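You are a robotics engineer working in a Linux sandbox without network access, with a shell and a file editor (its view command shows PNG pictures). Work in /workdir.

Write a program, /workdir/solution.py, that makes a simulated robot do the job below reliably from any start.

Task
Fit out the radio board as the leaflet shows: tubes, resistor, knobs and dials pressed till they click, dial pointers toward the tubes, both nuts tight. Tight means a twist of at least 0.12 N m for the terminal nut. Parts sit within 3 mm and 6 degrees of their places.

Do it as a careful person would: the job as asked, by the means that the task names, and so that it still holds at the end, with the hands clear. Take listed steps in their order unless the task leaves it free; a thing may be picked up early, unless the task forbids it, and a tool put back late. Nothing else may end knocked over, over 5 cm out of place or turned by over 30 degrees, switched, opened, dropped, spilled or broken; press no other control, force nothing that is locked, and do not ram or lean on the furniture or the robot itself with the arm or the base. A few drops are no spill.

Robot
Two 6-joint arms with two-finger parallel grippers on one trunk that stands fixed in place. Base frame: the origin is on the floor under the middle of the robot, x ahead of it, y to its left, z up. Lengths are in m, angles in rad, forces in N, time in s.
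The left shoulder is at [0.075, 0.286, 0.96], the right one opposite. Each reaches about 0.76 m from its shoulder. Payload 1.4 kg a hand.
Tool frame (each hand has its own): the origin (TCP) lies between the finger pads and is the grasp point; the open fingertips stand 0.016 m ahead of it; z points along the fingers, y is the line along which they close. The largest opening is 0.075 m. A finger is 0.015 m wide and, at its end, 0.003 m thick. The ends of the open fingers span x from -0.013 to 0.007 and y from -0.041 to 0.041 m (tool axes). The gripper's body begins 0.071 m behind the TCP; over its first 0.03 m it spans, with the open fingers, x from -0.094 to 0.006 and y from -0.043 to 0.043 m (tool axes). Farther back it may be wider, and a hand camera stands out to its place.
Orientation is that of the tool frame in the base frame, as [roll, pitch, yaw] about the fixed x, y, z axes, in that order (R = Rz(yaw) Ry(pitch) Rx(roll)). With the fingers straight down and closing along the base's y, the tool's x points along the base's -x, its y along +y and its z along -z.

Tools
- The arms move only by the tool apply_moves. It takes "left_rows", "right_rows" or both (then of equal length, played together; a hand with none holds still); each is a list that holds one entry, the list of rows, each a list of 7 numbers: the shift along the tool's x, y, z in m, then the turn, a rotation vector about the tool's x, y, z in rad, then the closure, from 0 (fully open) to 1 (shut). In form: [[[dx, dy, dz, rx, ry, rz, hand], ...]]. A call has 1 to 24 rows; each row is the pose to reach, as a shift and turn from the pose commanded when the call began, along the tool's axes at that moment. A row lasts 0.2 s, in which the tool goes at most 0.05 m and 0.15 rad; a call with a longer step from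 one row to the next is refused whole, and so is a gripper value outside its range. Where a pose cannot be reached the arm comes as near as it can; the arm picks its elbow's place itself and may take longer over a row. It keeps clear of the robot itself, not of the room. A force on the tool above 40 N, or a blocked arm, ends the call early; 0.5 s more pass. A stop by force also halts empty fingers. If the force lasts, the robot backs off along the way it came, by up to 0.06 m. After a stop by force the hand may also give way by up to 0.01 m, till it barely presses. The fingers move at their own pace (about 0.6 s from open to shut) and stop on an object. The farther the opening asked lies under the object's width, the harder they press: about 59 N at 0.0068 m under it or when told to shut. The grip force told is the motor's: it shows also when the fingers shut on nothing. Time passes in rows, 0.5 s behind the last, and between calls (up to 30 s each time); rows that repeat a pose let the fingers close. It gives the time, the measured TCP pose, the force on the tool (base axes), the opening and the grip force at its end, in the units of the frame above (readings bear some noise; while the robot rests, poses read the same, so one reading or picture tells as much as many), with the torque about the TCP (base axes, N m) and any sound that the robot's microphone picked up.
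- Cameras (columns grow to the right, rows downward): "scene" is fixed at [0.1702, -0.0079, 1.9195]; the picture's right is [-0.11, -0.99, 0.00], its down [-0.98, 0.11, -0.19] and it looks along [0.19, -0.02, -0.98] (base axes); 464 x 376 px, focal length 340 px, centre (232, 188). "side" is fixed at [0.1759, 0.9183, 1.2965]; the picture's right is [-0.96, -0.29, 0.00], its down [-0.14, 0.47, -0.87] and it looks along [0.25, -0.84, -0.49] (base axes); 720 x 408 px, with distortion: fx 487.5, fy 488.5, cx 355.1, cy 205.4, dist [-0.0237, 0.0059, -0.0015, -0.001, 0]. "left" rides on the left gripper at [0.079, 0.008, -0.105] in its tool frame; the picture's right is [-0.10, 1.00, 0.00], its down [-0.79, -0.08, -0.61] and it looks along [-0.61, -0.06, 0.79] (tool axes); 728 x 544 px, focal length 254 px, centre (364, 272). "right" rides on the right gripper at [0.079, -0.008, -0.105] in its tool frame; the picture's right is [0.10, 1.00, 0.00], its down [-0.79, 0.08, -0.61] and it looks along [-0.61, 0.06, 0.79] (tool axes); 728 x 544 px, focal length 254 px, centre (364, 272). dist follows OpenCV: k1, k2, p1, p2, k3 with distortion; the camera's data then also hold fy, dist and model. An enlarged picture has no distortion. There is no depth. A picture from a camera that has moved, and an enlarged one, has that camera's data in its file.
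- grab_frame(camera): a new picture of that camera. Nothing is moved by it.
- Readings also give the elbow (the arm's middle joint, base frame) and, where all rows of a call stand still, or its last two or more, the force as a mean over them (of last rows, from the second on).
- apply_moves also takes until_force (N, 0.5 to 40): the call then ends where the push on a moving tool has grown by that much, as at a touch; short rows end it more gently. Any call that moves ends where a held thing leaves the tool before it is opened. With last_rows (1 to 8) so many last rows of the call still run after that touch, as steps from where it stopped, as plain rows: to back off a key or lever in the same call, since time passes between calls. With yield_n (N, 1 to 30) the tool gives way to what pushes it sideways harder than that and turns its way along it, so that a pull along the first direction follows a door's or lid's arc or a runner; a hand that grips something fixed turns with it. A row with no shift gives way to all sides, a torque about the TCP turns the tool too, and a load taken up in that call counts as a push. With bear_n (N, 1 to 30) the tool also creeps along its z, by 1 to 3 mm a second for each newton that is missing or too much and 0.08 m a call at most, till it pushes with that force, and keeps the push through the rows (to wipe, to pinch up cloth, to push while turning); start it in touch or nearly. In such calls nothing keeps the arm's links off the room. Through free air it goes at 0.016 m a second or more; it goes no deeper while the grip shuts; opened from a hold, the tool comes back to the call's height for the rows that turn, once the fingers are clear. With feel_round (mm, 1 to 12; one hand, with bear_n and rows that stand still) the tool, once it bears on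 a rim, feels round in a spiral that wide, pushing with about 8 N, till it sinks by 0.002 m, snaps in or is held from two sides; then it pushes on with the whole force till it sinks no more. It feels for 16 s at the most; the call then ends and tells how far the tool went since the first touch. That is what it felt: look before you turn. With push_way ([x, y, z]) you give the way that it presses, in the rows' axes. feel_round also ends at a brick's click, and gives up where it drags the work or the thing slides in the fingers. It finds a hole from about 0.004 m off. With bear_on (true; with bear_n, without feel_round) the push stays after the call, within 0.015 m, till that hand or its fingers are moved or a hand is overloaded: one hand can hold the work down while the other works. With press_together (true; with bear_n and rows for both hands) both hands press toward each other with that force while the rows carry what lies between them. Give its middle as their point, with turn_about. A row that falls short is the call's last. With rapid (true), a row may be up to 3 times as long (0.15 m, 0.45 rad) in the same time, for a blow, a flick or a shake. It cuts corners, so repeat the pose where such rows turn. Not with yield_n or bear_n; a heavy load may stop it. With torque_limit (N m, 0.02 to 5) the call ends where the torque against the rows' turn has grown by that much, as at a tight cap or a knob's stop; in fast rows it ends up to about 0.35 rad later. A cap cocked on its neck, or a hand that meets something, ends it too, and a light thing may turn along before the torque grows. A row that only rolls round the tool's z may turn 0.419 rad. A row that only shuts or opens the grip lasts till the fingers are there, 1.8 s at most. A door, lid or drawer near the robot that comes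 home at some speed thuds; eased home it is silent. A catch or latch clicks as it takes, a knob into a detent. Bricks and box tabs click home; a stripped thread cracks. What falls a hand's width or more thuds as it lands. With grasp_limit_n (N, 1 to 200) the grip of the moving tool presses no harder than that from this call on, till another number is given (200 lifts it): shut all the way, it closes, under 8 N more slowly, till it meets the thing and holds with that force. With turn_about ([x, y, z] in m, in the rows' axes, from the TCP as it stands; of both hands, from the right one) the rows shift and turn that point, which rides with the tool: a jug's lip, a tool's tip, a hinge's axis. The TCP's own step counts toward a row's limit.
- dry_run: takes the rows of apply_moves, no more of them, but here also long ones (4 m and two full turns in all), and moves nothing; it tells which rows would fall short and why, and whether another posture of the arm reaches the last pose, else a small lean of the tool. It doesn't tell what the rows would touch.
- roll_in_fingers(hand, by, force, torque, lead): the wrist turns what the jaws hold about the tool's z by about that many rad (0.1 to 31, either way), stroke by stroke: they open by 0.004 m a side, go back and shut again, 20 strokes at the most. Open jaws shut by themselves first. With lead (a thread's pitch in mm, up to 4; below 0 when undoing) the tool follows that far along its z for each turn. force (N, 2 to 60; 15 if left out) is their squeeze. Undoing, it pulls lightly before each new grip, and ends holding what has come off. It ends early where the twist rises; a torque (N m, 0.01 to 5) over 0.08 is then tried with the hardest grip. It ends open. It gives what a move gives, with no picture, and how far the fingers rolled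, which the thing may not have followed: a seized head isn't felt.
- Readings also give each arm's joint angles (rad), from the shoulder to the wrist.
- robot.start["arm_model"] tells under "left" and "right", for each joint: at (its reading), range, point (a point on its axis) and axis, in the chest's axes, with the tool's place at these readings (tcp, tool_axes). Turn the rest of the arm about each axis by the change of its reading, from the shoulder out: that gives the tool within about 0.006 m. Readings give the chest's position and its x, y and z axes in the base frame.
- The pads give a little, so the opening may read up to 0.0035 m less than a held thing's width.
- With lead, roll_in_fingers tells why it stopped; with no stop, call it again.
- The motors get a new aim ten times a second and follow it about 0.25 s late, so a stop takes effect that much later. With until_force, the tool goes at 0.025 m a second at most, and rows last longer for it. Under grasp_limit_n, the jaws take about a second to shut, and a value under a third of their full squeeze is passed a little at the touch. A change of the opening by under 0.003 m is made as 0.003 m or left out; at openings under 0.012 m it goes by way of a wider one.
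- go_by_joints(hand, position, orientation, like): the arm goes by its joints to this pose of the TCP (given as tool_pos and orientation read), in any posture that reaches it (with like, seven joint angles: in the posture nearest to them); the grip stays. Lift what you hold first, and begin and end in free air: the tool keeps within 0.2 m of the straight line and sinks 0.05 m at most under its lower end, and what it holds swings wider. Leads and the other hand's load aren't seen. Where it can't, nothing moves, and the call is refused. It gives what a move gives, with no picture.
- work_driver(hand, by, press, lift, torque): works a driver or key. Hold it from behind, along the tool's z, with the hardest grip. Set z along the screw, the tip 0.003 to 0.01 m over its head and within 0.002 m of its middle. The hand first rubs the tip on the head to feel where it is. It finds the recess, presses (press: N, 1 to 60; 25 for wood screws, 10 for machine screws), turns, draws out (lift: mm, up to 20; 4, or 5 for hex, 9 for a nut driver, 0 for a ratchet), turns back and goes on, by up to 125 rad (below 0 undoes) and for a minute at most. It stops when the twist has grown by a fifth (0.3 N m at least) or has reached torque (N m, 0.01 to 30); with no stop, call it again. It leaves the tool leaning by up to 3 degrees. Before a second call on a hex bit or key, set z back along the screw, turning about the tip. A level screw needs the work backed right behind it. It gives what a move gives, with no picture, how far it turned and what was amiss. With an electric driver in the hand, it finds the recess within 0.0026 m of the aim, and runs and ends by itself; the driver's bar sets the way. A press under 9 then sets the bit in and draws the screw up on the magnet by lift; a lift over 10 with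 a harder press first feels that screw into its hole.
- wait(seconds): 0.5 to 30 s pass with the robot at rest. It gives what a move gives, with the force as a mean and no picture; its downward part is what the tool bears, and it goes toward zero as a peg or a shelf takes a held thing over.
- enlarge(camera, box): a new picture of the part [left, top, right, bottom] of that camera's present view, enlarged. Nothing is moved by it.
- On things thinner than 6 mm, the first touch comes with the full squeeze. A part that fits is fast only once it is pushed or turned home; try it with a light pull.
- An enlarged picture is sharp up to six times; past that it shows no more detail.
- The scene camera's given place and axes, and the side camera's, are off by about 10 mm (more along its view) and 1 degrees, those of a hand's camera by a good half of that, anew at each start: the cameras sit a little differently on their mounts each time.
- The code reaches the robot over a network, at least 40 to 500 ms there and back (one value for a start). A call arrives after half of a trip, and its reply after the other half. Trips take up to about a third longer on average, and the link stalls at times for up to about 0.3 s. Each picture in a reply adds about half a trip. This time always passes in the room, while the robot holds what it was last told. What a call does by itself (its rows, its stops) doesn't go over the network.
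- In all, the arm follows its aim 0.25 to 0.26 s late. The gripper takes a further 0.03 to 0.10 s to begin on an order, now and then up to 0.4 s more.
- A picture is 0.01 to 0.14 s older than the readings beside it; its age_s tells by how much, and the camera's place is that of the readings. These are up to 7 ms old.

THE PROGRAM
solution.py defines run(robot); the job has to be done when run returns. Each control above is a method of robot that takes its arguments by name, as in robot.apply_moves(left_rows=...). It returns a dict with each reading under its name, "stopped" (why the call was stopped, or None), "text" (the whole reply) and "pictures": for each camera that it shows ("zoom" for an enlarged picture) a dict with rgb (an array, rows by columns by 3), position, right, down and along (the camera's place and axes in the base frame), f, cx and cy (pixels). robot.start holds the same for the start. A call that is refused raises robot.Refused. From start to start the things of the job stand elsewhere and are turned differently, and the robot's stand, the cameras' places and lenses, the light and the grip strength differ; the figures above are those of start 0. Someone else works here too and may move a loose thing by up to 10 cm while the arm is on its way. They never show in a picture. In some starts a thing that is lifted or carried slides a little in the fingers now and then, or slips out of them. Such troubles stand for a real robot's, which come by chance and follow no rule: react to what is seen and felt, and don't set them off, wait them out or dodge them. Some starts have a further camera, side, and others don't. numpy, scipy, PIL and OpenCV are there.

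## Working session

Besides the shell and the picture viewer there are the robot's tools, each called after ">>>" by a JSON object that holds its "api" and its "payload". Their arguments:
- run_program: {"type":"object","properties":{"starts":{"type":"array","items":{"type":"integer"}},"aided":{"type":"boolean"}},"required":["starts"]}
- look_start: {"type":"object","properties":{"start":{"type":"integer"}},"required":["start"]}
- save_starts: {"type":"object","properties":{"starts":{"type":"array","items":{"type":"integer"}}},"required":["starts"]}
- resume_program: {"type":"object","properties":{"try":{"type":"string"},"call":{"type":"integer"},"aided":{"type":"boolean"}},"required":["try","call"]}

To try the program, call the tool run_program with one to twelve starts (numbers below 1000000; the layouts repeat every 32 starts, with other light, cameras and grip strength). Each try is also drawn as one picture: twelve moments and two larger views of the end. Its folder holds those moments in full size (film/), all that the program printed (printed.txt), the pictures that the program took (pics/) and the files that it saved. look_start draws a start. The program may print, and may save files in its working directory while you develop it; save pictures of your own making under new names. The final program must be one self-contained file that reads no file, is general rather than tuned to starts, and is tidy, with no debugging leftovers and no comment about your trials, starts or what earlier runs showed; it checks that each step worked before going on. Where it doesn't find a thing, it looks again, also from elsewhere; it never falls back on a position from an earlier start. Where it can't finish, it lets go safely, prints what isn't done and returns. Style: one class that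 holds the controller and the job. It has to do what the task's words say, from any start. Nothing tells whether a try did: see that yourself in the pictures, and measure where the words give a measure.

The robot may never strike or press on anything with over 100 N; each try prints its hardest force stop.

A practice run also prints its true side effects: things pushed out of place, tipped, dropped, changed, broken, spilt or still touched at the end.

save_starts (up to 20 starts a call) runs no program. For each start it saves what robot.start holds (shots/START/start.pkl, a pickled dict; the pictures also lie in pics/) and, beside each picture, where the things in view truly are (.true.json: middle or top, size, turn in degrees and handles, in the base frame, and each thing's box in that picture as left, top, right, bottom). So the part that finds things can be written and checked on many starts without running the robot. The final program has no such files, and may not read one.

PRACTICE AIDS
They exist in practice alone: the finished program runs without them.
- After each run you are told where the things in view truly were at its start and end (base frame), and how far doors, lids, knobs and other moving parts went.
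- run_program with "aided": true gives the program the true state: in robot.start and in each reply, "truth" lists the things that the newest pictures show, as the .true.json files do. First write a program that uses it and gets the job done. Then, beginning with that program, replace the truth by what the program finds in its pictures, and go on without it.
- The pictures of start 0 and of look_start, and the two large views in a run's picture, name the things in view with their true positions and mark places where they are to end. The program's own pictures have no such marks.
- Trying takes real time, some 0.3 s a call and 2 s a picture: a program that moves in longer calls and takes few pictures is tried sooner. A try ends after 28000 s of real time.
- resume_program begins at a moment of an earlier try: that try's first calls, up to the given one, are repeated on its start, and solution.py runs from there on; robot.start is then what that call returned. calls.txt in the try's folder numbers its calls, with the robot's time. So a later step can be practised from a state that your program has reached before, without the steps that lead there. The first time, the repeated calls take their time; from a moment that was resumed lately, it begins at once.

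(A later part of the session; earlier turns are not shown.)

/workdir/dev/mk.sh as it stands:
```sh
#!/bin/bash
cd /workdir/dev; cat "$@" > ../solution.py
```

```bash
cd /workdir; ls; wc -l src/*.py dev/*.py; ls runs; cat mk.sh; cat src/a_head.py
```

```text
__pycache__
dev
mk.sh
mont.py
pics
runs
shots
solution.py
src
start0
tmp
truth.py
   156 src/a_head.py
   412 src/b_model.py
   200 src/c_control.py
   152 src/d_plan.py
    79 src/e_handle.py
    23 dev/b1.py
    18 dev/b2.py
    46 dev/b3.py
    26 dev/b4.py
    33 dev/b5.py
    37 dev/b6.py
    25 dev/b7.py
    13 dev/c1.py
    28 dev/c2.py
    20 dev/e1.py
    28 dev/e2.py
    25 dev/e3.py
    21 dev/e4.py
    19 dev/e5.py
    59 dev/env0.py
    27 dev/exp.py
    44 dev/kin.py
    15 dev/lib.py
    18 dev/refine.py
    47 dev/sv.py
    46 dev/tap.py
    97 dev/trk.py
    50 dev/x1.py
    30 dev/x2.py
    22 dev/x3.py
    20 dev/x4.py
    15 dev/x5.py
  1851 total
002_start0
004_start0
005_start0
006_start0
006_start6
006_start7
007_start0
008_start0
009_start0
010_start0
011_start0
012_start0
012_start1
012_start2
012_start3
012_start4
012_start5
012_start6
012_start7
012_start8
012_start9
013_start10
013_start11
013_start12
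013_start13
013_start14
013_start15
013_start16
013_start17
013_start18
013_start19
014_start0
015_start0
016_start0
017_start0
018_start0
019_start0
#!/bin/bash
# mk.sh NAME [checkpoint.pkl]
cd /workdir; cat src/[a-y]_*.py dev/tap.py > solution.py
python - "$2" >> solution.py <<'P'
import sys,base64,zlib
print('CHECKPOINT =',repr(base64.b64encode(zlib.compress(open(sys.argv[1],'rb').read())).decode() if sys.argv[1] else ''))
P
cat dev/env0.py "dev/$1.py" >> solution.py; python -m py_compile solution.py
"""Fit out the breadboard radio in the order of its leaflet.

Both arms calibrate themselves on the board's markings, find the loose parts
with the hand cameras and fit them one by one under visual control.
Poses are 4x4 matrices in the base frame and may come in batches.
"""
from types import SimpleNamespace

import cv2
import numpy as np
from scipy.optimize import least_squares
from scipy.spatial.transform import Rotation

MM = 1e-3
DEG = np.pi / 180
X, Y, Z = 0, 1, 2


def turn(axis, angle):
    """Pose turned about one coordinate axis."""
    angle = np.asarray(angle, float)
    pose = np.tile(np.eye(4), angle.shape + (1, 1))
    i, j = (axis + 1) % 3, (axis + 2) % 3
    pose[..., i, i] = pose[..., j, j] = np.cos(angle)
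    pose[..., j, i] = np.sin(angle)
    pose[..., i, j] = -np.sin(angle)
    return pose


def shift(x=0.0, y=0.0, z=0.0):
    """Pose moved along the coordinate axes."""
    offset = np.stack(np.broadcast_arrays(x, y, z), -1)
    pose = np.tile(np.eye(4), offset.shape[:-1] + (1, 1))
    pose[..., :3, 3] = offset
    return pose


def invert(pose):
    inverse = np.array(pose)
    inverse[..., :3, :3] = np.swapaxes(pose[..., :3, :3], -1, -2)
    inverse[..., :3, 3:] = -inverse[..., :3, :3] @ pose[..., :3, 3:]
    return inverse


def to_pose(step):
    """Pose from a shift followed by a rotation vector."""
    step = np.asarray(step, float)
    pose = shift(step[..., 0], step[..., 1], step[..., 2])
    pose[..., :3, :3] = Rotation.from_rotvec(step[..., 3:]).as_matrix()
    return pose


def to_step(pose):
    return np.concatenate([pose[..., :3, 3], Rotation.from_matrix(pose[..., :3, :3]).as_rotvec()], -1)


def carry(pose, points):
    """Points of a frame, seen from the frame that the pose is given in."""
    return points @ np.swapaxes(pose[..., :3, :3], -1, -2) + pose[..., None, :3, 3]


def length(vectors):
    return np.linalg.norm(vectors, axis=-1)


def unit(vectors):
    return vectors / (length(vectors)[..., None] + 1e-12)


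def grid(*axes):
    """All combinations of the given values, as one flat array for each axis."""
    return [values.ravel() for values in np.meshgrid(*axes, indexing="ij")]


def heading_of(pose):
    return np.arctan2(pose[1, 0], pose[0, 0])


def pointing(heading, lean, roll=0.0):
    """Tool orientation: fingers down, leaning toward a heading, camera behind them."""
    return turn(Z, heading) @ turn(Y, np.pi - np.asarray(lean)) @ turn(Z, roll)


# The robot. Each joint is given by its axis and its offset from the joint before.
SIDE = {"left": 1, "right": -1}
JOINTS = ((Z, shift()), (Y, shift(0.02)), (Y, shift(z=0.264)),
          (Y, shift(-0.06, 0, 0.245)), (X, shift(z=0.074)), (Z, shift()))
FLANGE = shift(0.044, 0, 0.1663)
LOWEST = np.array([-2.5, -1.5, 0.36, -1.51, -1.51, -2.03])
HIGHEST = np.array([2.5, 2.0, 2.95, 1.51, 1.51, 2.03])
STIFFNESS = np.array([80.0, 80.0, 80.0, 10.0, 10.0, 10.0])
FRICTION_LAG = np.array([0.15, 0.4, 0.3, 0.25, 0.2, 0.2]) * DEG
MASSES = ((1, 1.47, (0, 0, 0.132)), (2, 0.98, (-0.03, 0, 0.122)), (3, 0.47, (0, 0, 0.037)),
          (4, 0.4, (0, 0, 0.03)), (5, 0.7, (0.009, 0, 0.086)))
MOUNT = {"left": to_pose([0.0794, 0.0077, -0.1045, -0.4964, -0.5473, 1.6020]),
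         "right": to_pose([0.0791, -0.0077, -0.1040, -0.5332, -0.4845, 1.4156])}
OPENING = 0.075
PARKED = np.array([0, -0.29, 2.0, 1.44, 0, 0])
# Spread of an arm's errors: joint offsets, sag, foot pose and camera mount.
ARM_SPREAD = np.r_[0.01, 0.02, 0.02, 0.05, 0.05, 0.05, 1e-6, 0.001, 0.002, 0.006, 0.015, 1e-6,
                   [0.004] * 3, 0.015, 0.02, 0.002, [0.005] * 3, [0.008] * 3]
# Corners (x, z, thickness) of a finger and (x, y, z) of the gripper's body.
FINGER = np.array([(6, 16, 3), (-7, 16, 3), (6, -10, 8), (6, -45, 21), (6, -62, 21),
                   (-67, -36, 12), (-100, -52, 21), (-100, -62, 21)]) * MM
BODY = np.array(grid((-96, 7), (-46, 46), (-60, -90))).T * MM


def outward(hand, x, y):
    """Heading from an arm's foot to a place."""
    return np.arctan2(y - 0.3 * SIDE[hand], x - 0.06)


def chain(angles):
    """Frames of the six joints and of the tool, seen from the arm's foot."""
    frames = [np.eye(4)]
    for k, (axis, offset) in enumerate(JOINTS):
        frames.append(frames[-1] @ offset @ turn(axis, angles[..., k]))
    return frames[1:] + [frames[-1] @ FLANGE]


def solve_chain(pose):
    """Joint angles, elbow up, for a tool pose seen from the arm's foot; NaN out of reach."""
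    wrist = pose @ invert(FLANGE)
    swing = np.arctan2(wrist[..., 1, 3], wrist[..., 0, 3])
    wrist = turn(Z, -swing) @ wrist
    pitch = np.arctan2(wrist[..., 0, 2], wrist[..., 2, 2]) % (2 * np.pi)
    out = wrist[..., 0, 3] - 0.02 - 0.074 * np.sin(pitch)
    up = wrist[..., 2, 3] - 0.074 * np.cos(pitch)
    upper, fore = 0.264, np.hypot(0.06, 0.245)
    cosine = (out ** 2 + up ** 2 - upper ** 2 - fore ** 2) / (2 * upper * fore)
    bend = np.where(abs(cosine) < 1, np.arccos(np.clip(cosine, -1, 1)), np.nan)
    shoulder = np.arctan2(out, up) - np.arctan2(fore * np.sin(bend), upper + fore * cosine)
    elbow = bend + np.arctan2(0.06, 0.245)
    return np.stack([swing, shoulder, elbow, pitch - shoulder - elbow, -np.arcsin(np.clip(wrist[..., 1, 2], -1, 1)),
                     np.arctan2(wrist[..., 1, 0], wrist[..., 1, 1])], -1)


def joint_torques(frames, point, force, joints=6):
    """Torques that a force at a point puts on the first joints."""
    torques = np.zeros(point.shape[:-1] + (6,))
    for k in range(joints):
        moment = np.cross(point - frames[k][..., :3, 3], force)
        torques[..., k] = (moment * frames[k][..., :3, JOINTS[k][0]]).sum(-1)
    return torques


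def weight_torques(angles):
    frames = chain(angles)
    return sum(joint_torques(frames, (frames[k] @ np.r_[centre, 1])[..., :3], (0, 0, -9.81 * mass), k + 1)
               for k, mass, centre in MASSES)


def finger_corners(width):
    """Corners of both fingers in the tool frame."""
    x, z, thickness = np.vstack([FINGER, FINGER * (1, 1, 0)]).T
    return [np.c_[x, side * (width / 2 + thickness), z] for side in (-1, 1)]
```

```bash
cd /workdir; cat src/b_model.py
```

```text
# Colours are square roots of RGB. Shiny surfaces take any colour, so they have none.
BLACK, WHITE, CREAM = (0.25, 0.25, 0.25), (0.95, 0.92, 0.88), (0.9, 0.85, 0.72)
WOOD, MAHOGANY = (0.72, 0.62, 0.5), (0.55, 0.42, 0.38)
BRASS, AMBER, COPPER, YELLOW = (0.72, 0.58, 0.3), (0.82, 0.56, 0.25), (0.75, 0.45, 0.28), (0.95, 0.8, 0.3)
GREEN, RED, BLUE = (0.42, 0.65, 0.42), (0.8, 0.38, 0.36), (0.42, 0.52, 0.78)
SHINY = (np.nan,) * 3


def turned(*outline):
    """Solid of revolution from nodes (radius mm, height mm, colour up to the next node)."""
    outline = outline if outline[0][1] == outline[1][1] else ((0, *outline[0][1:]), *outline)
    nodes = np.array([node[:2] for node in outline]) * MM
    return SimpleNamespace(nodes=nodes, colours=np.array([node[2] for node in outline[:-1]]),
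                           radius=nodes[:, 0].max(), height=nodes[:, 1].max())


def outer_radius(solid, heights):
    rising = solid.nodes[:solid.nodes[:, 1].argmax() + 1]
    return np.interp(heights, rising[:, 1], rising[:, 0], left=0, right=0)


def is_hidden(solid, points, eye):
    sight = points[:, None] + unit(eye - points)[:, None] * np.geomspace(0.002, 0.08, 14)[:, None]
    return (length(sight[..., :2]) < outer_radius(solid, sight[..., 2]) - 0.3 * MM).any(1)


def solid_edges(solid, eye, backdrop, spacing=2 * MM):
    """Visible edges of a turned solid as rows of point, tangent and contrast (right minus left)."""
    nodes, colours = solid.nodes, solid.colours
    slopes = np.diff(nodes, axis=0)
    normals = unit(slopes[:, ::-1] * (1, -1))
    distance, bearing = np.hypot(eye[0], eye[1]), np.arctan2(eye[1], eye[0])
    rows = [np.zeros((0, 9))]
    for k in range(1, len(slopes)):
        radius, height = nodes[k]
        angle = np.linspace(0, 2 * np.pi, max(8, int(2 * np.pi * radius / spacing)), endpoint=False)
        below, above = normals[k - 1:k + 1] @ [distance * np.cos(angle - bearing) - radius,
                                               np.full_like(angle, eye[2] - height)] > 0
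        convex = slopes[k - 1, 0] * slopes[k, 1] > slopes[k - 1, 1] * slopes[k, 0]
        painted = not np.array_equal(colours[k - 1], colours[k], equal_nan=True)
        contrast = np.where(below[:, None], colours[k - 1], backdrop) - np.where(above[:, None], colours[k], backdrop)
        tangent = np.c_[-np.sin(angle), np.cos(angle), 0 * angle]
        ring = np.c_[radius * np.cos(angle), radius * np.sin(angle), height + 0 * angle, tangent, contrast]
        rows.append(ring[(below & above & painted) | ((below != above) & convex)])
    for k in np.flatnonzero(normals[:, 0] > 0.1):
        cosine = normals[k] @ (nodes[k] - (0, eye[2])) / (normals[k, 0] * distance + 1e-12)
        count = round(length(slopes[k]) / spacing)
        if abs(cosine) < 1 and count:
            radius, height = (nodes[k] + (np.arange(count)[:, None] + 0.5) / count * slopes[k]).T
            for side in (-1, 1):
                angle = bearing + side * np.arccos(cosine)
                out = np.array([np.cos(angle), np.sin(angle)])
                shared = np.r_[side * unit(np.r_[slopes[k, 0] * out, slopes[k, 1]]), backdrop - colours[k]]
                rows.append(np.c_[radius[:, None] * out, height, np.tile(shared, (count, 1))])
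    edges = np.vstack(rows)
    return edges[~is_hidden(solid, edges[:, :3], eye)]


def outline_edges(corners, contrast, count=3):
    """Edges of a flat mark whose corners (mm) run counter-clockwise; contrast is outside minus inside."""
    corners = np.array(corners, float) * MM
    sides = np.roll(corners, -1, 0) - corners
    return np.array([np.r_[corner + side * share, unit(side), contrast] for corner, side in zip(corners, sides)
                     for share in np.linspace(0, 1, count + 2)[1:-1] if length(side) > 2 * MM])


def carry_edges(pose, edges):
    return np.c_[carry(pose, edges[:, :3]), edges[:, 3:6] @ pose[:3, :3].T, edges[:, 6:]]


# The board. Its frame lies in the middle of its top, x along it, y toward the tubes.
TABLE = 0.74
BOARD_TOP = 0.0243
SOCKETS = [(x, 64) for x in (-140, -70, 0, 70, 140)]
COIL_PLACES = [(-105, 0), (0, 0), (105, 0)]
SHAFTS = [(-113, -70), (113, -70), (-50, -62), (50, -62)]
POSTS = [(-168, -4), (-168, -66)]
CLIPS = (159.7, -35.8)
SOCKET = turned((22.8, 0, BLACK), (22.8, 3.3, BLACK), (21.6, 4.5, BLACK), (18.7, 4.5, SHINY), (18.7, 19.7, CREAM),
                (15.3, 19.7, BLACK), (15.3, 4, BLACK))
SHAFT = turned((8.3, 0, SHINY), (8.3, 2.6, WHITE), (7.8, 3.3, WHITE), (3, 3.3, BRASS), (3, 12.9, BRASS), (1.7, 14.4, BRASS),
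               (0, 14.4, BRASS))
POST = turned((8.9, 0, BLACK), (8.9, 6.5, BLACK), (8, 7.5, BLACK), (2.8, 7.5, BRASS), (2.8, 17, BRASS), (1.9, 18.6, BRASS),
              (0, 18.6, BRASS))
COIL_BASE = {colour: turned((20.7, 0, CREAM), (20.8, 7.5, CREAM), (19.2, 9.7, CREAM), (18.2, 9.7, colour),
                            (13.5, 9.7, CREAM), (0, 9.7, CREAM)) for colour in (GREEN, RED, BLUE)}
PIN_HOLE = turned((4, 9.7, CREAM), (2.5, 9.7, BLACK), (0, 9.7, BLACK))
FIXTURES = ([(SOCKET, x, y) for x, y in SOCKETS] + [(SHAFT, x, y) for x, y in SHAFTS] + [(POST, x, y) for x, y in POSTS]
            + [(COIL_BASE[colour], x, y) for colour, (x, y) in zip((GREEN, RED, BLUE), COIL_PLACES)]
            + [(PIN_HOLE, x + pin, y) for x, y in COIL_PLACES for pin in (-8, 8)])
PRINT = np.subtract(MAHOGANY, WHITE)
POINTER_MARK = outline_edges([(0, 24.2, 0), (4, 32.8, 0), (-4, 32.8, 0)], PRINT)
TICK_MARK = outline_edges([(0.4, 26.5, 0), (0.4, 30, 0), (-0.4, 30, 0), (-0.4, 26.5, 0)], PRINT, 1)
MARKS = np.vstack([carry_edges(shift(x * MM, -62 * MM) @ turn(Z, 15 * DEG * k), TICK_MARK if k else POINTER_MARK)
                   for x in (-50, 50) for k in range(-5, 6)])


def board_edges(eye):
    return np.vstack([MARKS] + [carry_edges(shift(x * MM, y * MM), solid_edges(
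        solid, eye - (x * MM, y * MM, 0), MAHOGANY, 4 * MM)) for solid, x, y in FIXTURES])


def project(view, points):
    """Picture coordinates of points; those behind the camera land far outside."""
    local = (points - view.pose[:3, 3]) @ view.pose[:3, :3]
    return local[..., :2] / np.maximum(local[..., 2:], 1e-4) * view.focal + view.centre - 0.5


def sample(image, pixels):
    pixels = np.clip(pixels, -9, 9999).astype(np.float32)
    return cv2.remap(image, pixels[..., 0], pixels[..., 1], cv2.INTER_LINEAR)


def blur(image, sigma):
    return cv2.GaussianBlur(image, (0, 0), sigma)


def hide(view, points):
    """Mark what the hull of these points covers in the view as not to be used."""
    if ((points - view.pose[:3, 3]) @ view.pose[:3, 2]).min() > 0.005:
        hull = cv2.convexHull(np.clip(project(view, points), -2e4, 2e4).astype(np.int32))
        cv2.fillConvexPoly(view.clear, hull, 0)
        cv2.polylines(view.clear, [hull], True, 0, int(view.focal / 40))


def find_edges(view, edges, pose, reach):
    """Look across each edge for the best step in colour; gives gradients, offsets, strengths and noise."""
    rays = edges[:, :3] - (invert(pose) @ view.pose[:, 3])[:3]
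    across = unit(np.cross(rays, edges[:, 3:6]))
    middle = project(view, carry(pose, edges[:, :3]))
    stride = (project(view, carry(pose, edges[:, :3] + across * 1e-4)) - middle) * 1e4
    usable = sample(view.clear, middle[None])[0] == 255 if len(edges) else np.zeros(0, bool)
    if not usable.any():
        return np.zeros((0, 9))
    edges, across, middle, stride = edges[usable], across[usable], middle[usable], stride[usable]
    pixel = 1 / length(stride)
    reach = np.maximum(reach, 1.5 * pixel)
    step = np.maximum(reach / 10, 0.5 * pixel)
    offsets = step[:, None] * np.arange(-14, 15)
    image = blur(view.image, max(0.6, np.median(step / pixel)))
    profile = sample(image, middle[:, None] + offsets[..., None] * stride[:, None])
    change = profile[:, 4:] - profile[:, :-4]
    expected = (change * unit(np.nan_to_num(edges[:, None, 6:]))).sum(-1)
    response = np.where(np.isnan(edges[:, 6:7]), length(change), expected)
    before, here, after = response[:, :-2], response[:, 1:-1], response[:, 2:]
    offsets = offsets[:, 3:-3]
    merit = np.sqrt(np.clip(here, 0, None)) * np.exp(-0.5 * (offsets / reach[:, None]) ** 2)
    merit *= (here >= before) & (here > after)
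    best = np.arange(len(edges)), merit.argmax(1)
    bend = np.minimum(before + after - 2 * here, -1e-9)
    offset = offsets[best] + step * np.clip(0.5 * (before - after) / bend, -1, 1)[best]
    strength = np.clip(here[best] / 0.1, 0, 1) ** 2 * (merit[best] > 0)
    return np.c_[across, np.cross(edges[:, :3], across), offset, strength, np.hypot(0.15 * MM, 0.4 * pixel)]


def fit_edges(views, edges_for, pose, information, reaches):
    """Move a model onto its edges in the views, held near the first pose by the prior information.

    Gives the pose, the share of its edges that were found, their number and what they tell.
    """
    first = pose
    for reach in reaches:
        found = np.vstack([find_edges(view, edges_for((invert(pose) @ view.pose[:, 3])[:3]), pose, reach * MM)
                           for view in views])
        gradient, (offset, strength, noise) = found[:, :6], found[:, 6:].T
        moved, step = to_step(invert(first) @ pose), np.zeros(6)
        for share in (0.8, 0.5, 0.35, 0.25, 0.25):
            scale = np.maximum(share * reach * MM, 1.5 * noise)
            weight = strength / (1 + ((offset - gradient @ step) / scale) ** 2) ** 2 / (2 * noise) ** 2
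            told = gradient.T @ (gradient * weight[:, None])
            step = np.linalg.solve(told + information, gradient.T @ (weight * offset) - information @ moved)
        pose = pose @ to_pose(step)
    agreeing = (strength * np.exp(-0.5 * ((offset - gradient @ step) / (1.5 * noise)) ** 2)).sum()
    return SimpleNamespace(pose=pose, share=agreeing / max(len(found), 10), count=agreeing, information=told)


def certainty(*spreads):
    """Information matrix from the spreads of three shifts (mm) and three turns (degrees)."""
    return np.diag(1 / (np.array(spreads) * np.repeat([MM, DEG], 3)) ** 2)


# Maps of the table seen from above: rows run along x, columns along y.
CELL = 2.5 * MM
MAP_X, MAP_Y = np.meshgrid(np.arange(0.12, 0.88, CELL), np.arange(-0.72, 0.72, CELL), indexing="ij")


def map_pixels(view, height):
    return project(view, np.stack([MAP_X, MAP_Y, np.full_like(MAP_X, height)], -1))


def spot_board(view):
    """Likely board poses, best first: where dark sockets, pale coil bases and washers lie in their pattern."""
    grey = np.log(view.image.mean(-1))
    patterns = []
    for places, radius, height, sign in ((SOCKETS, 15, 14, -1), (COIL_PLACES, 20, 10, 1), (SHAFTS, 8, 3, 1)):
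        pixels = map_pixels(view, TABLE + BOARD_TOP + height * MM)
        above, cells = sample(grey, pixels), radius * MM / CELL
        blob = sign * (blur(above, 0.5 * cells) - blur(above, 1.1 * cells))
        slope = np.hypot(*np.gradient(blur(above, 0.8 * cells))) * cells
        evidence = np.clip((blob - slope) / 0.06, 0, 1) * (sample(view.clear, pixels) == 255)
        patterns += [(blur(cv2.dilate(evidence, np.ones((5, 5))), 1.5), x * MM, y * MM) for x, y in places]
    matches = []
    for yaw in np.arange(0, 360, 2) * DEG:
        score = 0
        for evidence, x, y in patterns:
            offset = np.round((turn(Z, yaw) @ (x, y, 0, 1))[:2] / CELL).astype(int)
            score = score + np.roll(evidence, -offset, (0, 1))
        at = np.unravel_index(score.argmax(), score.shape)
        matches.append((score[at], shift(MAP_X[at], MAP_Y[at], TABLE + BOARD_TOP) @ turn(Z, yaw)))
    return [pose for _, pose in sorted(matches, key=lambda match: -match[0])[:6]]


def search_board(view, guesses):
    """Fit the board from rough guesses, shaking them a little until one fit is convincing."""
    shakes = np.random.default_rng(0).normal(size=(8, 6)) * np.repeat([4 * MM, 2.5 * DEG], 3) * (1, 1, 2, 1, 1, 0.3)
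    best = None
    for shake in [np.zeros(6), *shakes]:
        for guess in guesses:
            fit = fit_edges([view], board_edges, guess @ to_pose(shake), certainty(15, 15, 15, 3, 3, 3),
                            (9, 7, 5, 4, 3, 2, 1.5, 1))
            if best is None or fit.count > best.count:
                best = fit
            if best.share > 0.48 and best.count > 60:
                return best
    return best if best.share > 0.38 and best.count > 60 else None


def tool_pose(hand, angles, errors):
    """True tool pose of an arm with these errors at these motor angles."""
    bent = angles + errors[:6] + errors[6:12] * weight_torques(angles)
    return foot_pose(hand, errors) @ chain(bent)[-1]


def foot_pose(hand, errors):
    return shift(0.06, 0.3 * SIDE[hand], 0.96) @ to_pose(errors[12:18])


def camera_mount(hand, errors):
    return MOUNT[hand] @ to_pose(errors[18:24])


NO_ERRORS = np.zeros(24)


def block(pose, half_x, half_y, bottom, top, radius=0.0):
    """Obstacle: an upright box in the pose's frame, widened by a radius; a cylinder where the box is thin."""
    return invert(pose @ shift(z=(bottom + top) / 2)), np.array([half_x, half_y, (top - bottom) / 2]), radius


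def distance_to(obstacles, points):
    """Distance from each point to the table or the nearest obstacle; those far from it are left out."""
    flat = points.reshape(-1, 3)
    columns, nearest = np.ascontiguousarray(flat.T, np.float32), flat[:, 2] - TABLE
    for inverse, half, radius in obstacles:
        centre = -inverse[:3, 3] @ inverse[:3, :3]
        reach = half @ abs(inverse[:3, :3]) + radius + 0.05
        near = np.flatnonzero(columns[2] < np.float32(centre[2] + reach[2]))
        for axis in (Y, X):
            near = near[abs(columns[axis, near] - centre[axis]) < reach[axis]]
        if len(near):
            x, y, z = abs(inverse[:3, :3] @ columns[:, near] + inverse[:3, 3:]) - half[:, None]
            side = np.hypot(np.maximum(x, 0), np.maximum(y, 0)) + np.minimum(np.maximum(x, y), 0) - radius
            outside = np.hypot(np.maximum(side, 0), np.maximum(z, 0))
            nearest[near] = np.minimum(nearest[near], outside + np.minimum(np.maximum(side, z), 0))
    return nearest.reshape(points.shape[:-1])


# Balls that cover a finger (x, z, radius) and the rest of the hand (x, y, z, radius).
FINGER_BALLS = np.array([
    (4.5, 14.5, 1.6), (-5.5, 14.5, 1.6), (4, 8, 2.2), (-12, 7, 2.2), (3, 0, 3), (-7, 0, 3), (-19, 0, 3), (2, -9, 4),
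    (-12, -11, 4), (-28, -9, 4), (1, -20, 5.5), (-19, -23, 6), (-38, -19, 5), (-1, -33, 8), (-30, -36, 8),
    (-52, -31, 6), (-4, -51, 11), (-25, -52, 11), (-48, -50, 11), (-70, -48, 10), (-91, -55, 10)]) * MM
HAND_BALLS = np.array(
    [(x, y, -75, 18) for x in (-80, -44, -8) for y in (-32, 0, 32)] + [(-44, 0, z, 34) for z in (-105, -135, -166)]
    + [(-84, 0, -100, 18), (0, 0, -113, 12), (28, 0, -114, 12), (56, 0, -115, 14), (88, 0, -117, 23)]) * MM
LINK_BALLS = {3: np.array([(0, 0, 0, 42), (-55, 0, 74, 38), (-55, 0, 35, 32)]) * MM,
              2: np.array([(-60, 0, 185, 34), (-60, 0, 125, 34)]) * MM}


def hand_balls(width):
    x, z, radius = FINGER_BALLS.T
    return np.vstack([np.c_[x, side * (width / 2 + radius), z, radius] for side in (-1, 1)] + [HAND_BALLS])


def place_block(pose, item):
    return item[0] @ invert(pose), item[1], item[2]


def peg(x, y, radius, top, bottom=0):
    return block(shift(x * MM, y * MM), 0, 0, bottom * MM, top * MM, radius * MM)


CLIP_BLOCKS = [block(shift((CLIPS[0] + x) * MM, (CLIPS[1] + y) * MM), 2.9 * MM, half * MM, 0, top * MM)
               for x in (-17, 17) for y, half, top in ((-6.8, 1.4, 13.2), (6.8, 1.4, 13.2), (0, 8, 7.5))]
BOARD_BLOCKS = ([block(shift(), 0.19, 0.1, -BOARD_TOP, 0)] + CLIP_BLOCKS
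                + [peg(x, y, 20, 20) for x, y in SOCKETS] + [peg(x, y, 21.5, 10) for x, y in COIL_PLACES]
                + [peg(x, y, 3, 14.5) for x, y in SHAFTS] + [peg(x, y, 3, 18.6) for x, y in POSTS]
                + [peg(x, y, 9, 7.5) for x, y in POSTS])


# The parts. Their frames lie in the middle of their feet, z along their axes.
def kind(name, solid, bands, grip, extras=(), marks=np.zeros((0, 9)), period=0.0):
    """A kind of part, covered by bands and held by its grip band; each is radius, bottom and top in mm.

    Extras are further solids with their x in mm. The period is the turn after which it looks the same.
    """
    balls = [(0, 0, height, radius) for radius, bottom, top in bands for height in
             np.linspace(bottom + min(radius, top - bottom) / 2, top - min(radius, top - bottom) / 2, 3)]
    return SimpleNamespace(name=name, solid=solid, extras=extras, marks=marks, period=period, grip=np.array(grip) * MM,
                           blocks=[peg(0, 0, radius, top, bottom) for radius, bottom, top in bands],
                           balls=np.array(balls) * MM, height=bands[-1][2] * MM, radius=max(bands)[0] * MM)


def tube(name, colour):
    return kind(name, turned((14.3, 0, BLACK), (15, 0.8, BLACK), (15, 25, BLACK), (14.2, 25, colour), (19.1, 55, colour),
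                             (19.1, 71, colour), (12.5, 84.5, colour), (6, 88.7, colour), (0, 90, colour)),
                [(15, 0, 30), (19.2, 30, 90)], (19.1, 55, 71))


def coil(name, colour):
    return kind(name, turned((14.5, 7, BLACK), (14.5, 13, colour), (15, 13.5, colour), (15, 48.5, colour),
                             (14.5, 49, BLACK), (14.5, 54, BLACK), (13, 56, BLACK), (12, 56, colour), (0, 56, colour)),
                [(10, 0, 7), (15, 7, 56)], (15, 20, 54), [(PIN, -8), (PIN, 8)], period=np.pi)


PIN = turned((1.8, 0, SHINY), (1.8, 7, SHINY))
DIAL_MARKS = np.vstack([
    outline_edges([(0, 11, 24), (-4.7, -9.3, 24), (4.7, -9.3, 24)], np.subtract(BLACK, WHITE), 6),
    outline_edges([(0.6, 16, 6.8), (0.6, 23, 3.4), (-0.6, 23, 3.4), (-0.6, 16, 6.8)], np.subtract(BLACK, WHITE))])
KINDS = {k.name: k for k in (
    tube("silvered tube", SHINY), tube("amber tube", AMBER),
    coil("green coil", GREEN), coil("red coil", RED), coil("blue coil", BLUE),
    kind("can", turned((24.5, 0, COPPER), (24.5, 63.5, COPPER), (23.8, 65.3, COPPER), (22, 66, COPPER), (0, 66, COPPER)),
         [(24.5, 0, 66)], (24.5, 15, 63)),
    kind("resistor", turned((5, 0, SHINY), (5, 7.2, YELLOW), (5, 36.8, SHINY), (5, 44, SHINY), (0, 44, SHINY)),
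         [(5, 0, 44)], (5, 10, 34)),
    kind("nut", turned((7.7, 0, BRASS), (7.7, 4, BRASS), (11.4, 4, BRASS), (11.4, 12.2, BRASS), (10.6, 13, BRASS),
                       (3.3, 13, BLACK), (3.3, 0, BLACK)), [(11.5, 0, 13)], (11.4, 4, 13)),
    kind("knob", turned((12.2, 0, CREAM), (12.2, 17, CREAM), (11.5, 18.8, CREAM), (9.7, 19.5, CREAM), (0, 19.5, CREAM)),
         [(12.3, 0, 19.5)], (12.2, 2, 17.5)),
    kind("dial", turned((24, 0, BLACK), (24, 2.5, BLACK), (14.7, 7, BLACK), (14.7, 21.5, BLACK), (14, 23.3, BLACK),
                        (12.2, 24, BLACK), (0, 24, BLACK)), [(24, 0, 4), (19, 0, 6), (14.7, 6, 24)], (14.7, 8, 22),
         marks=DIAL_MARKS, period=2 * np.pi))}


def part_edges(kind_of_part, eye, backdrop, spacing=1.5 * MM):
    rows = [solid_edges(kind_of_part.solid, eye, backdrop, spacing)]
    for solid, x in kind_of_part.extras:
        rows.append(carry_edges(shift(x * MM), solid_edges(solid, eye - (x * MM, 0, 0), backdrop, spacing / 2)))
    rest = np.vstack(rows[1:] + [kind_of_part.marks])
    return np.vstack([rows[0], rest[~is_hidden(kind_of_part.solid, rest[:, :3], eye)]])


# The flat face of a finger: rows (a, b, c) of a x + b z < c.
PAD = np.array([(1, 0, 5 * MM), (0, 1, 15 * MM), (0, -1, 8 * MM), (-1, 0, 12 * MM), (-0.65, 0.76, 15.5 * MM)])


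def to_grasps(kind_of_part, values):
    """Tool poses in a part's frame that close across its axis, and how much of its grip band lies on the pads.

    Values run from 0 to 1: the height in the band, the heading, the lean and the place on the pad.
    """
    _, bottom, top = kind_of_part.grip
    height, heading, lean, x, z = np.moveaxis(values, -1, 0)
    grasps = (shift(z=bottom + height * (top - bottom)) @ pointing(2 * np.pi * heading, 5.4 * lean - 2.7)
              @ shift((6 - 10 * x) * MM, 0, (4 - 18 * z) * MM))
    band = carry(invert(grasps), np.linspace((0, 0, bottom), (0, 0, top), 24))
    return grasps, (band[..., ::2] @ PAD[:, :2].T < PAD[:, 2]).all(-1).mean(-1) * (top - bottom)


def jaws(kind_of_part, gap):
    """Opening that leaves this gap on each side of a part."""
    return min(2 * (kind_of_part.grip[0] + gap), OPENING)


def corners_of(kind_of_part, pose, margin=0.0):
    reach = kind_of_part.radius + margin
    return carry(pose, np.array(grid((-reach, reach), (-reach, reach), (-margin, kind_of_part.height + margin))).T)


def fit_part(views, kind_of_part, pose, information, reaches, backdrop=SHINY):
    return fit_edges(views, lambda eye: part_edges(kind_of_part, eye, np.array(backdrop)), pose, information, reaches)


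def reframe(information, pose):
    """Information about moves in an outer frame, restated for moves of a frame at this pose in it."""
    rotation = pose[:3, :3]
    change = np.block([[rotation, np.cross(pose[:3, 3], rotation.T).T], [np.zeros((3, 3)), rotation]])
    return change.T @ information @ change


def resting(kind_of_part, pose, across, up, tilt, yaw):
    """Prior for a part on a level top, from spreads (mm, degrees) about its middle in the room's axes."""
    middle = (pose @ (0, 0, kind_of_part.height / 2, 1))[:3]
    return reframe(certainty(across, across, up, tilt, tilt, yaw), shift(*-middle) @ pose)


def block_points(item):
    """Points whose hull is a round obstacle."""
    inverse, half, radius = item
    angle, z = grid(np.arange(12) * np.pi / 6, (-half[2], half[2]))
    return carry(invert(inverse), np.c_[radius * np.cos(angle), radius * np.sin(angle), z])


def settle_spin(kind_of_part, pose, like):
    """The same pose, with a round part spun about its axis to be most like another."""
    return pose if kind_of_part.period else pose @ turn(Z, -heading_of(invert(like) @ pose))


GAP, BACK_OFF = 6 * MM, 45 * MM
```

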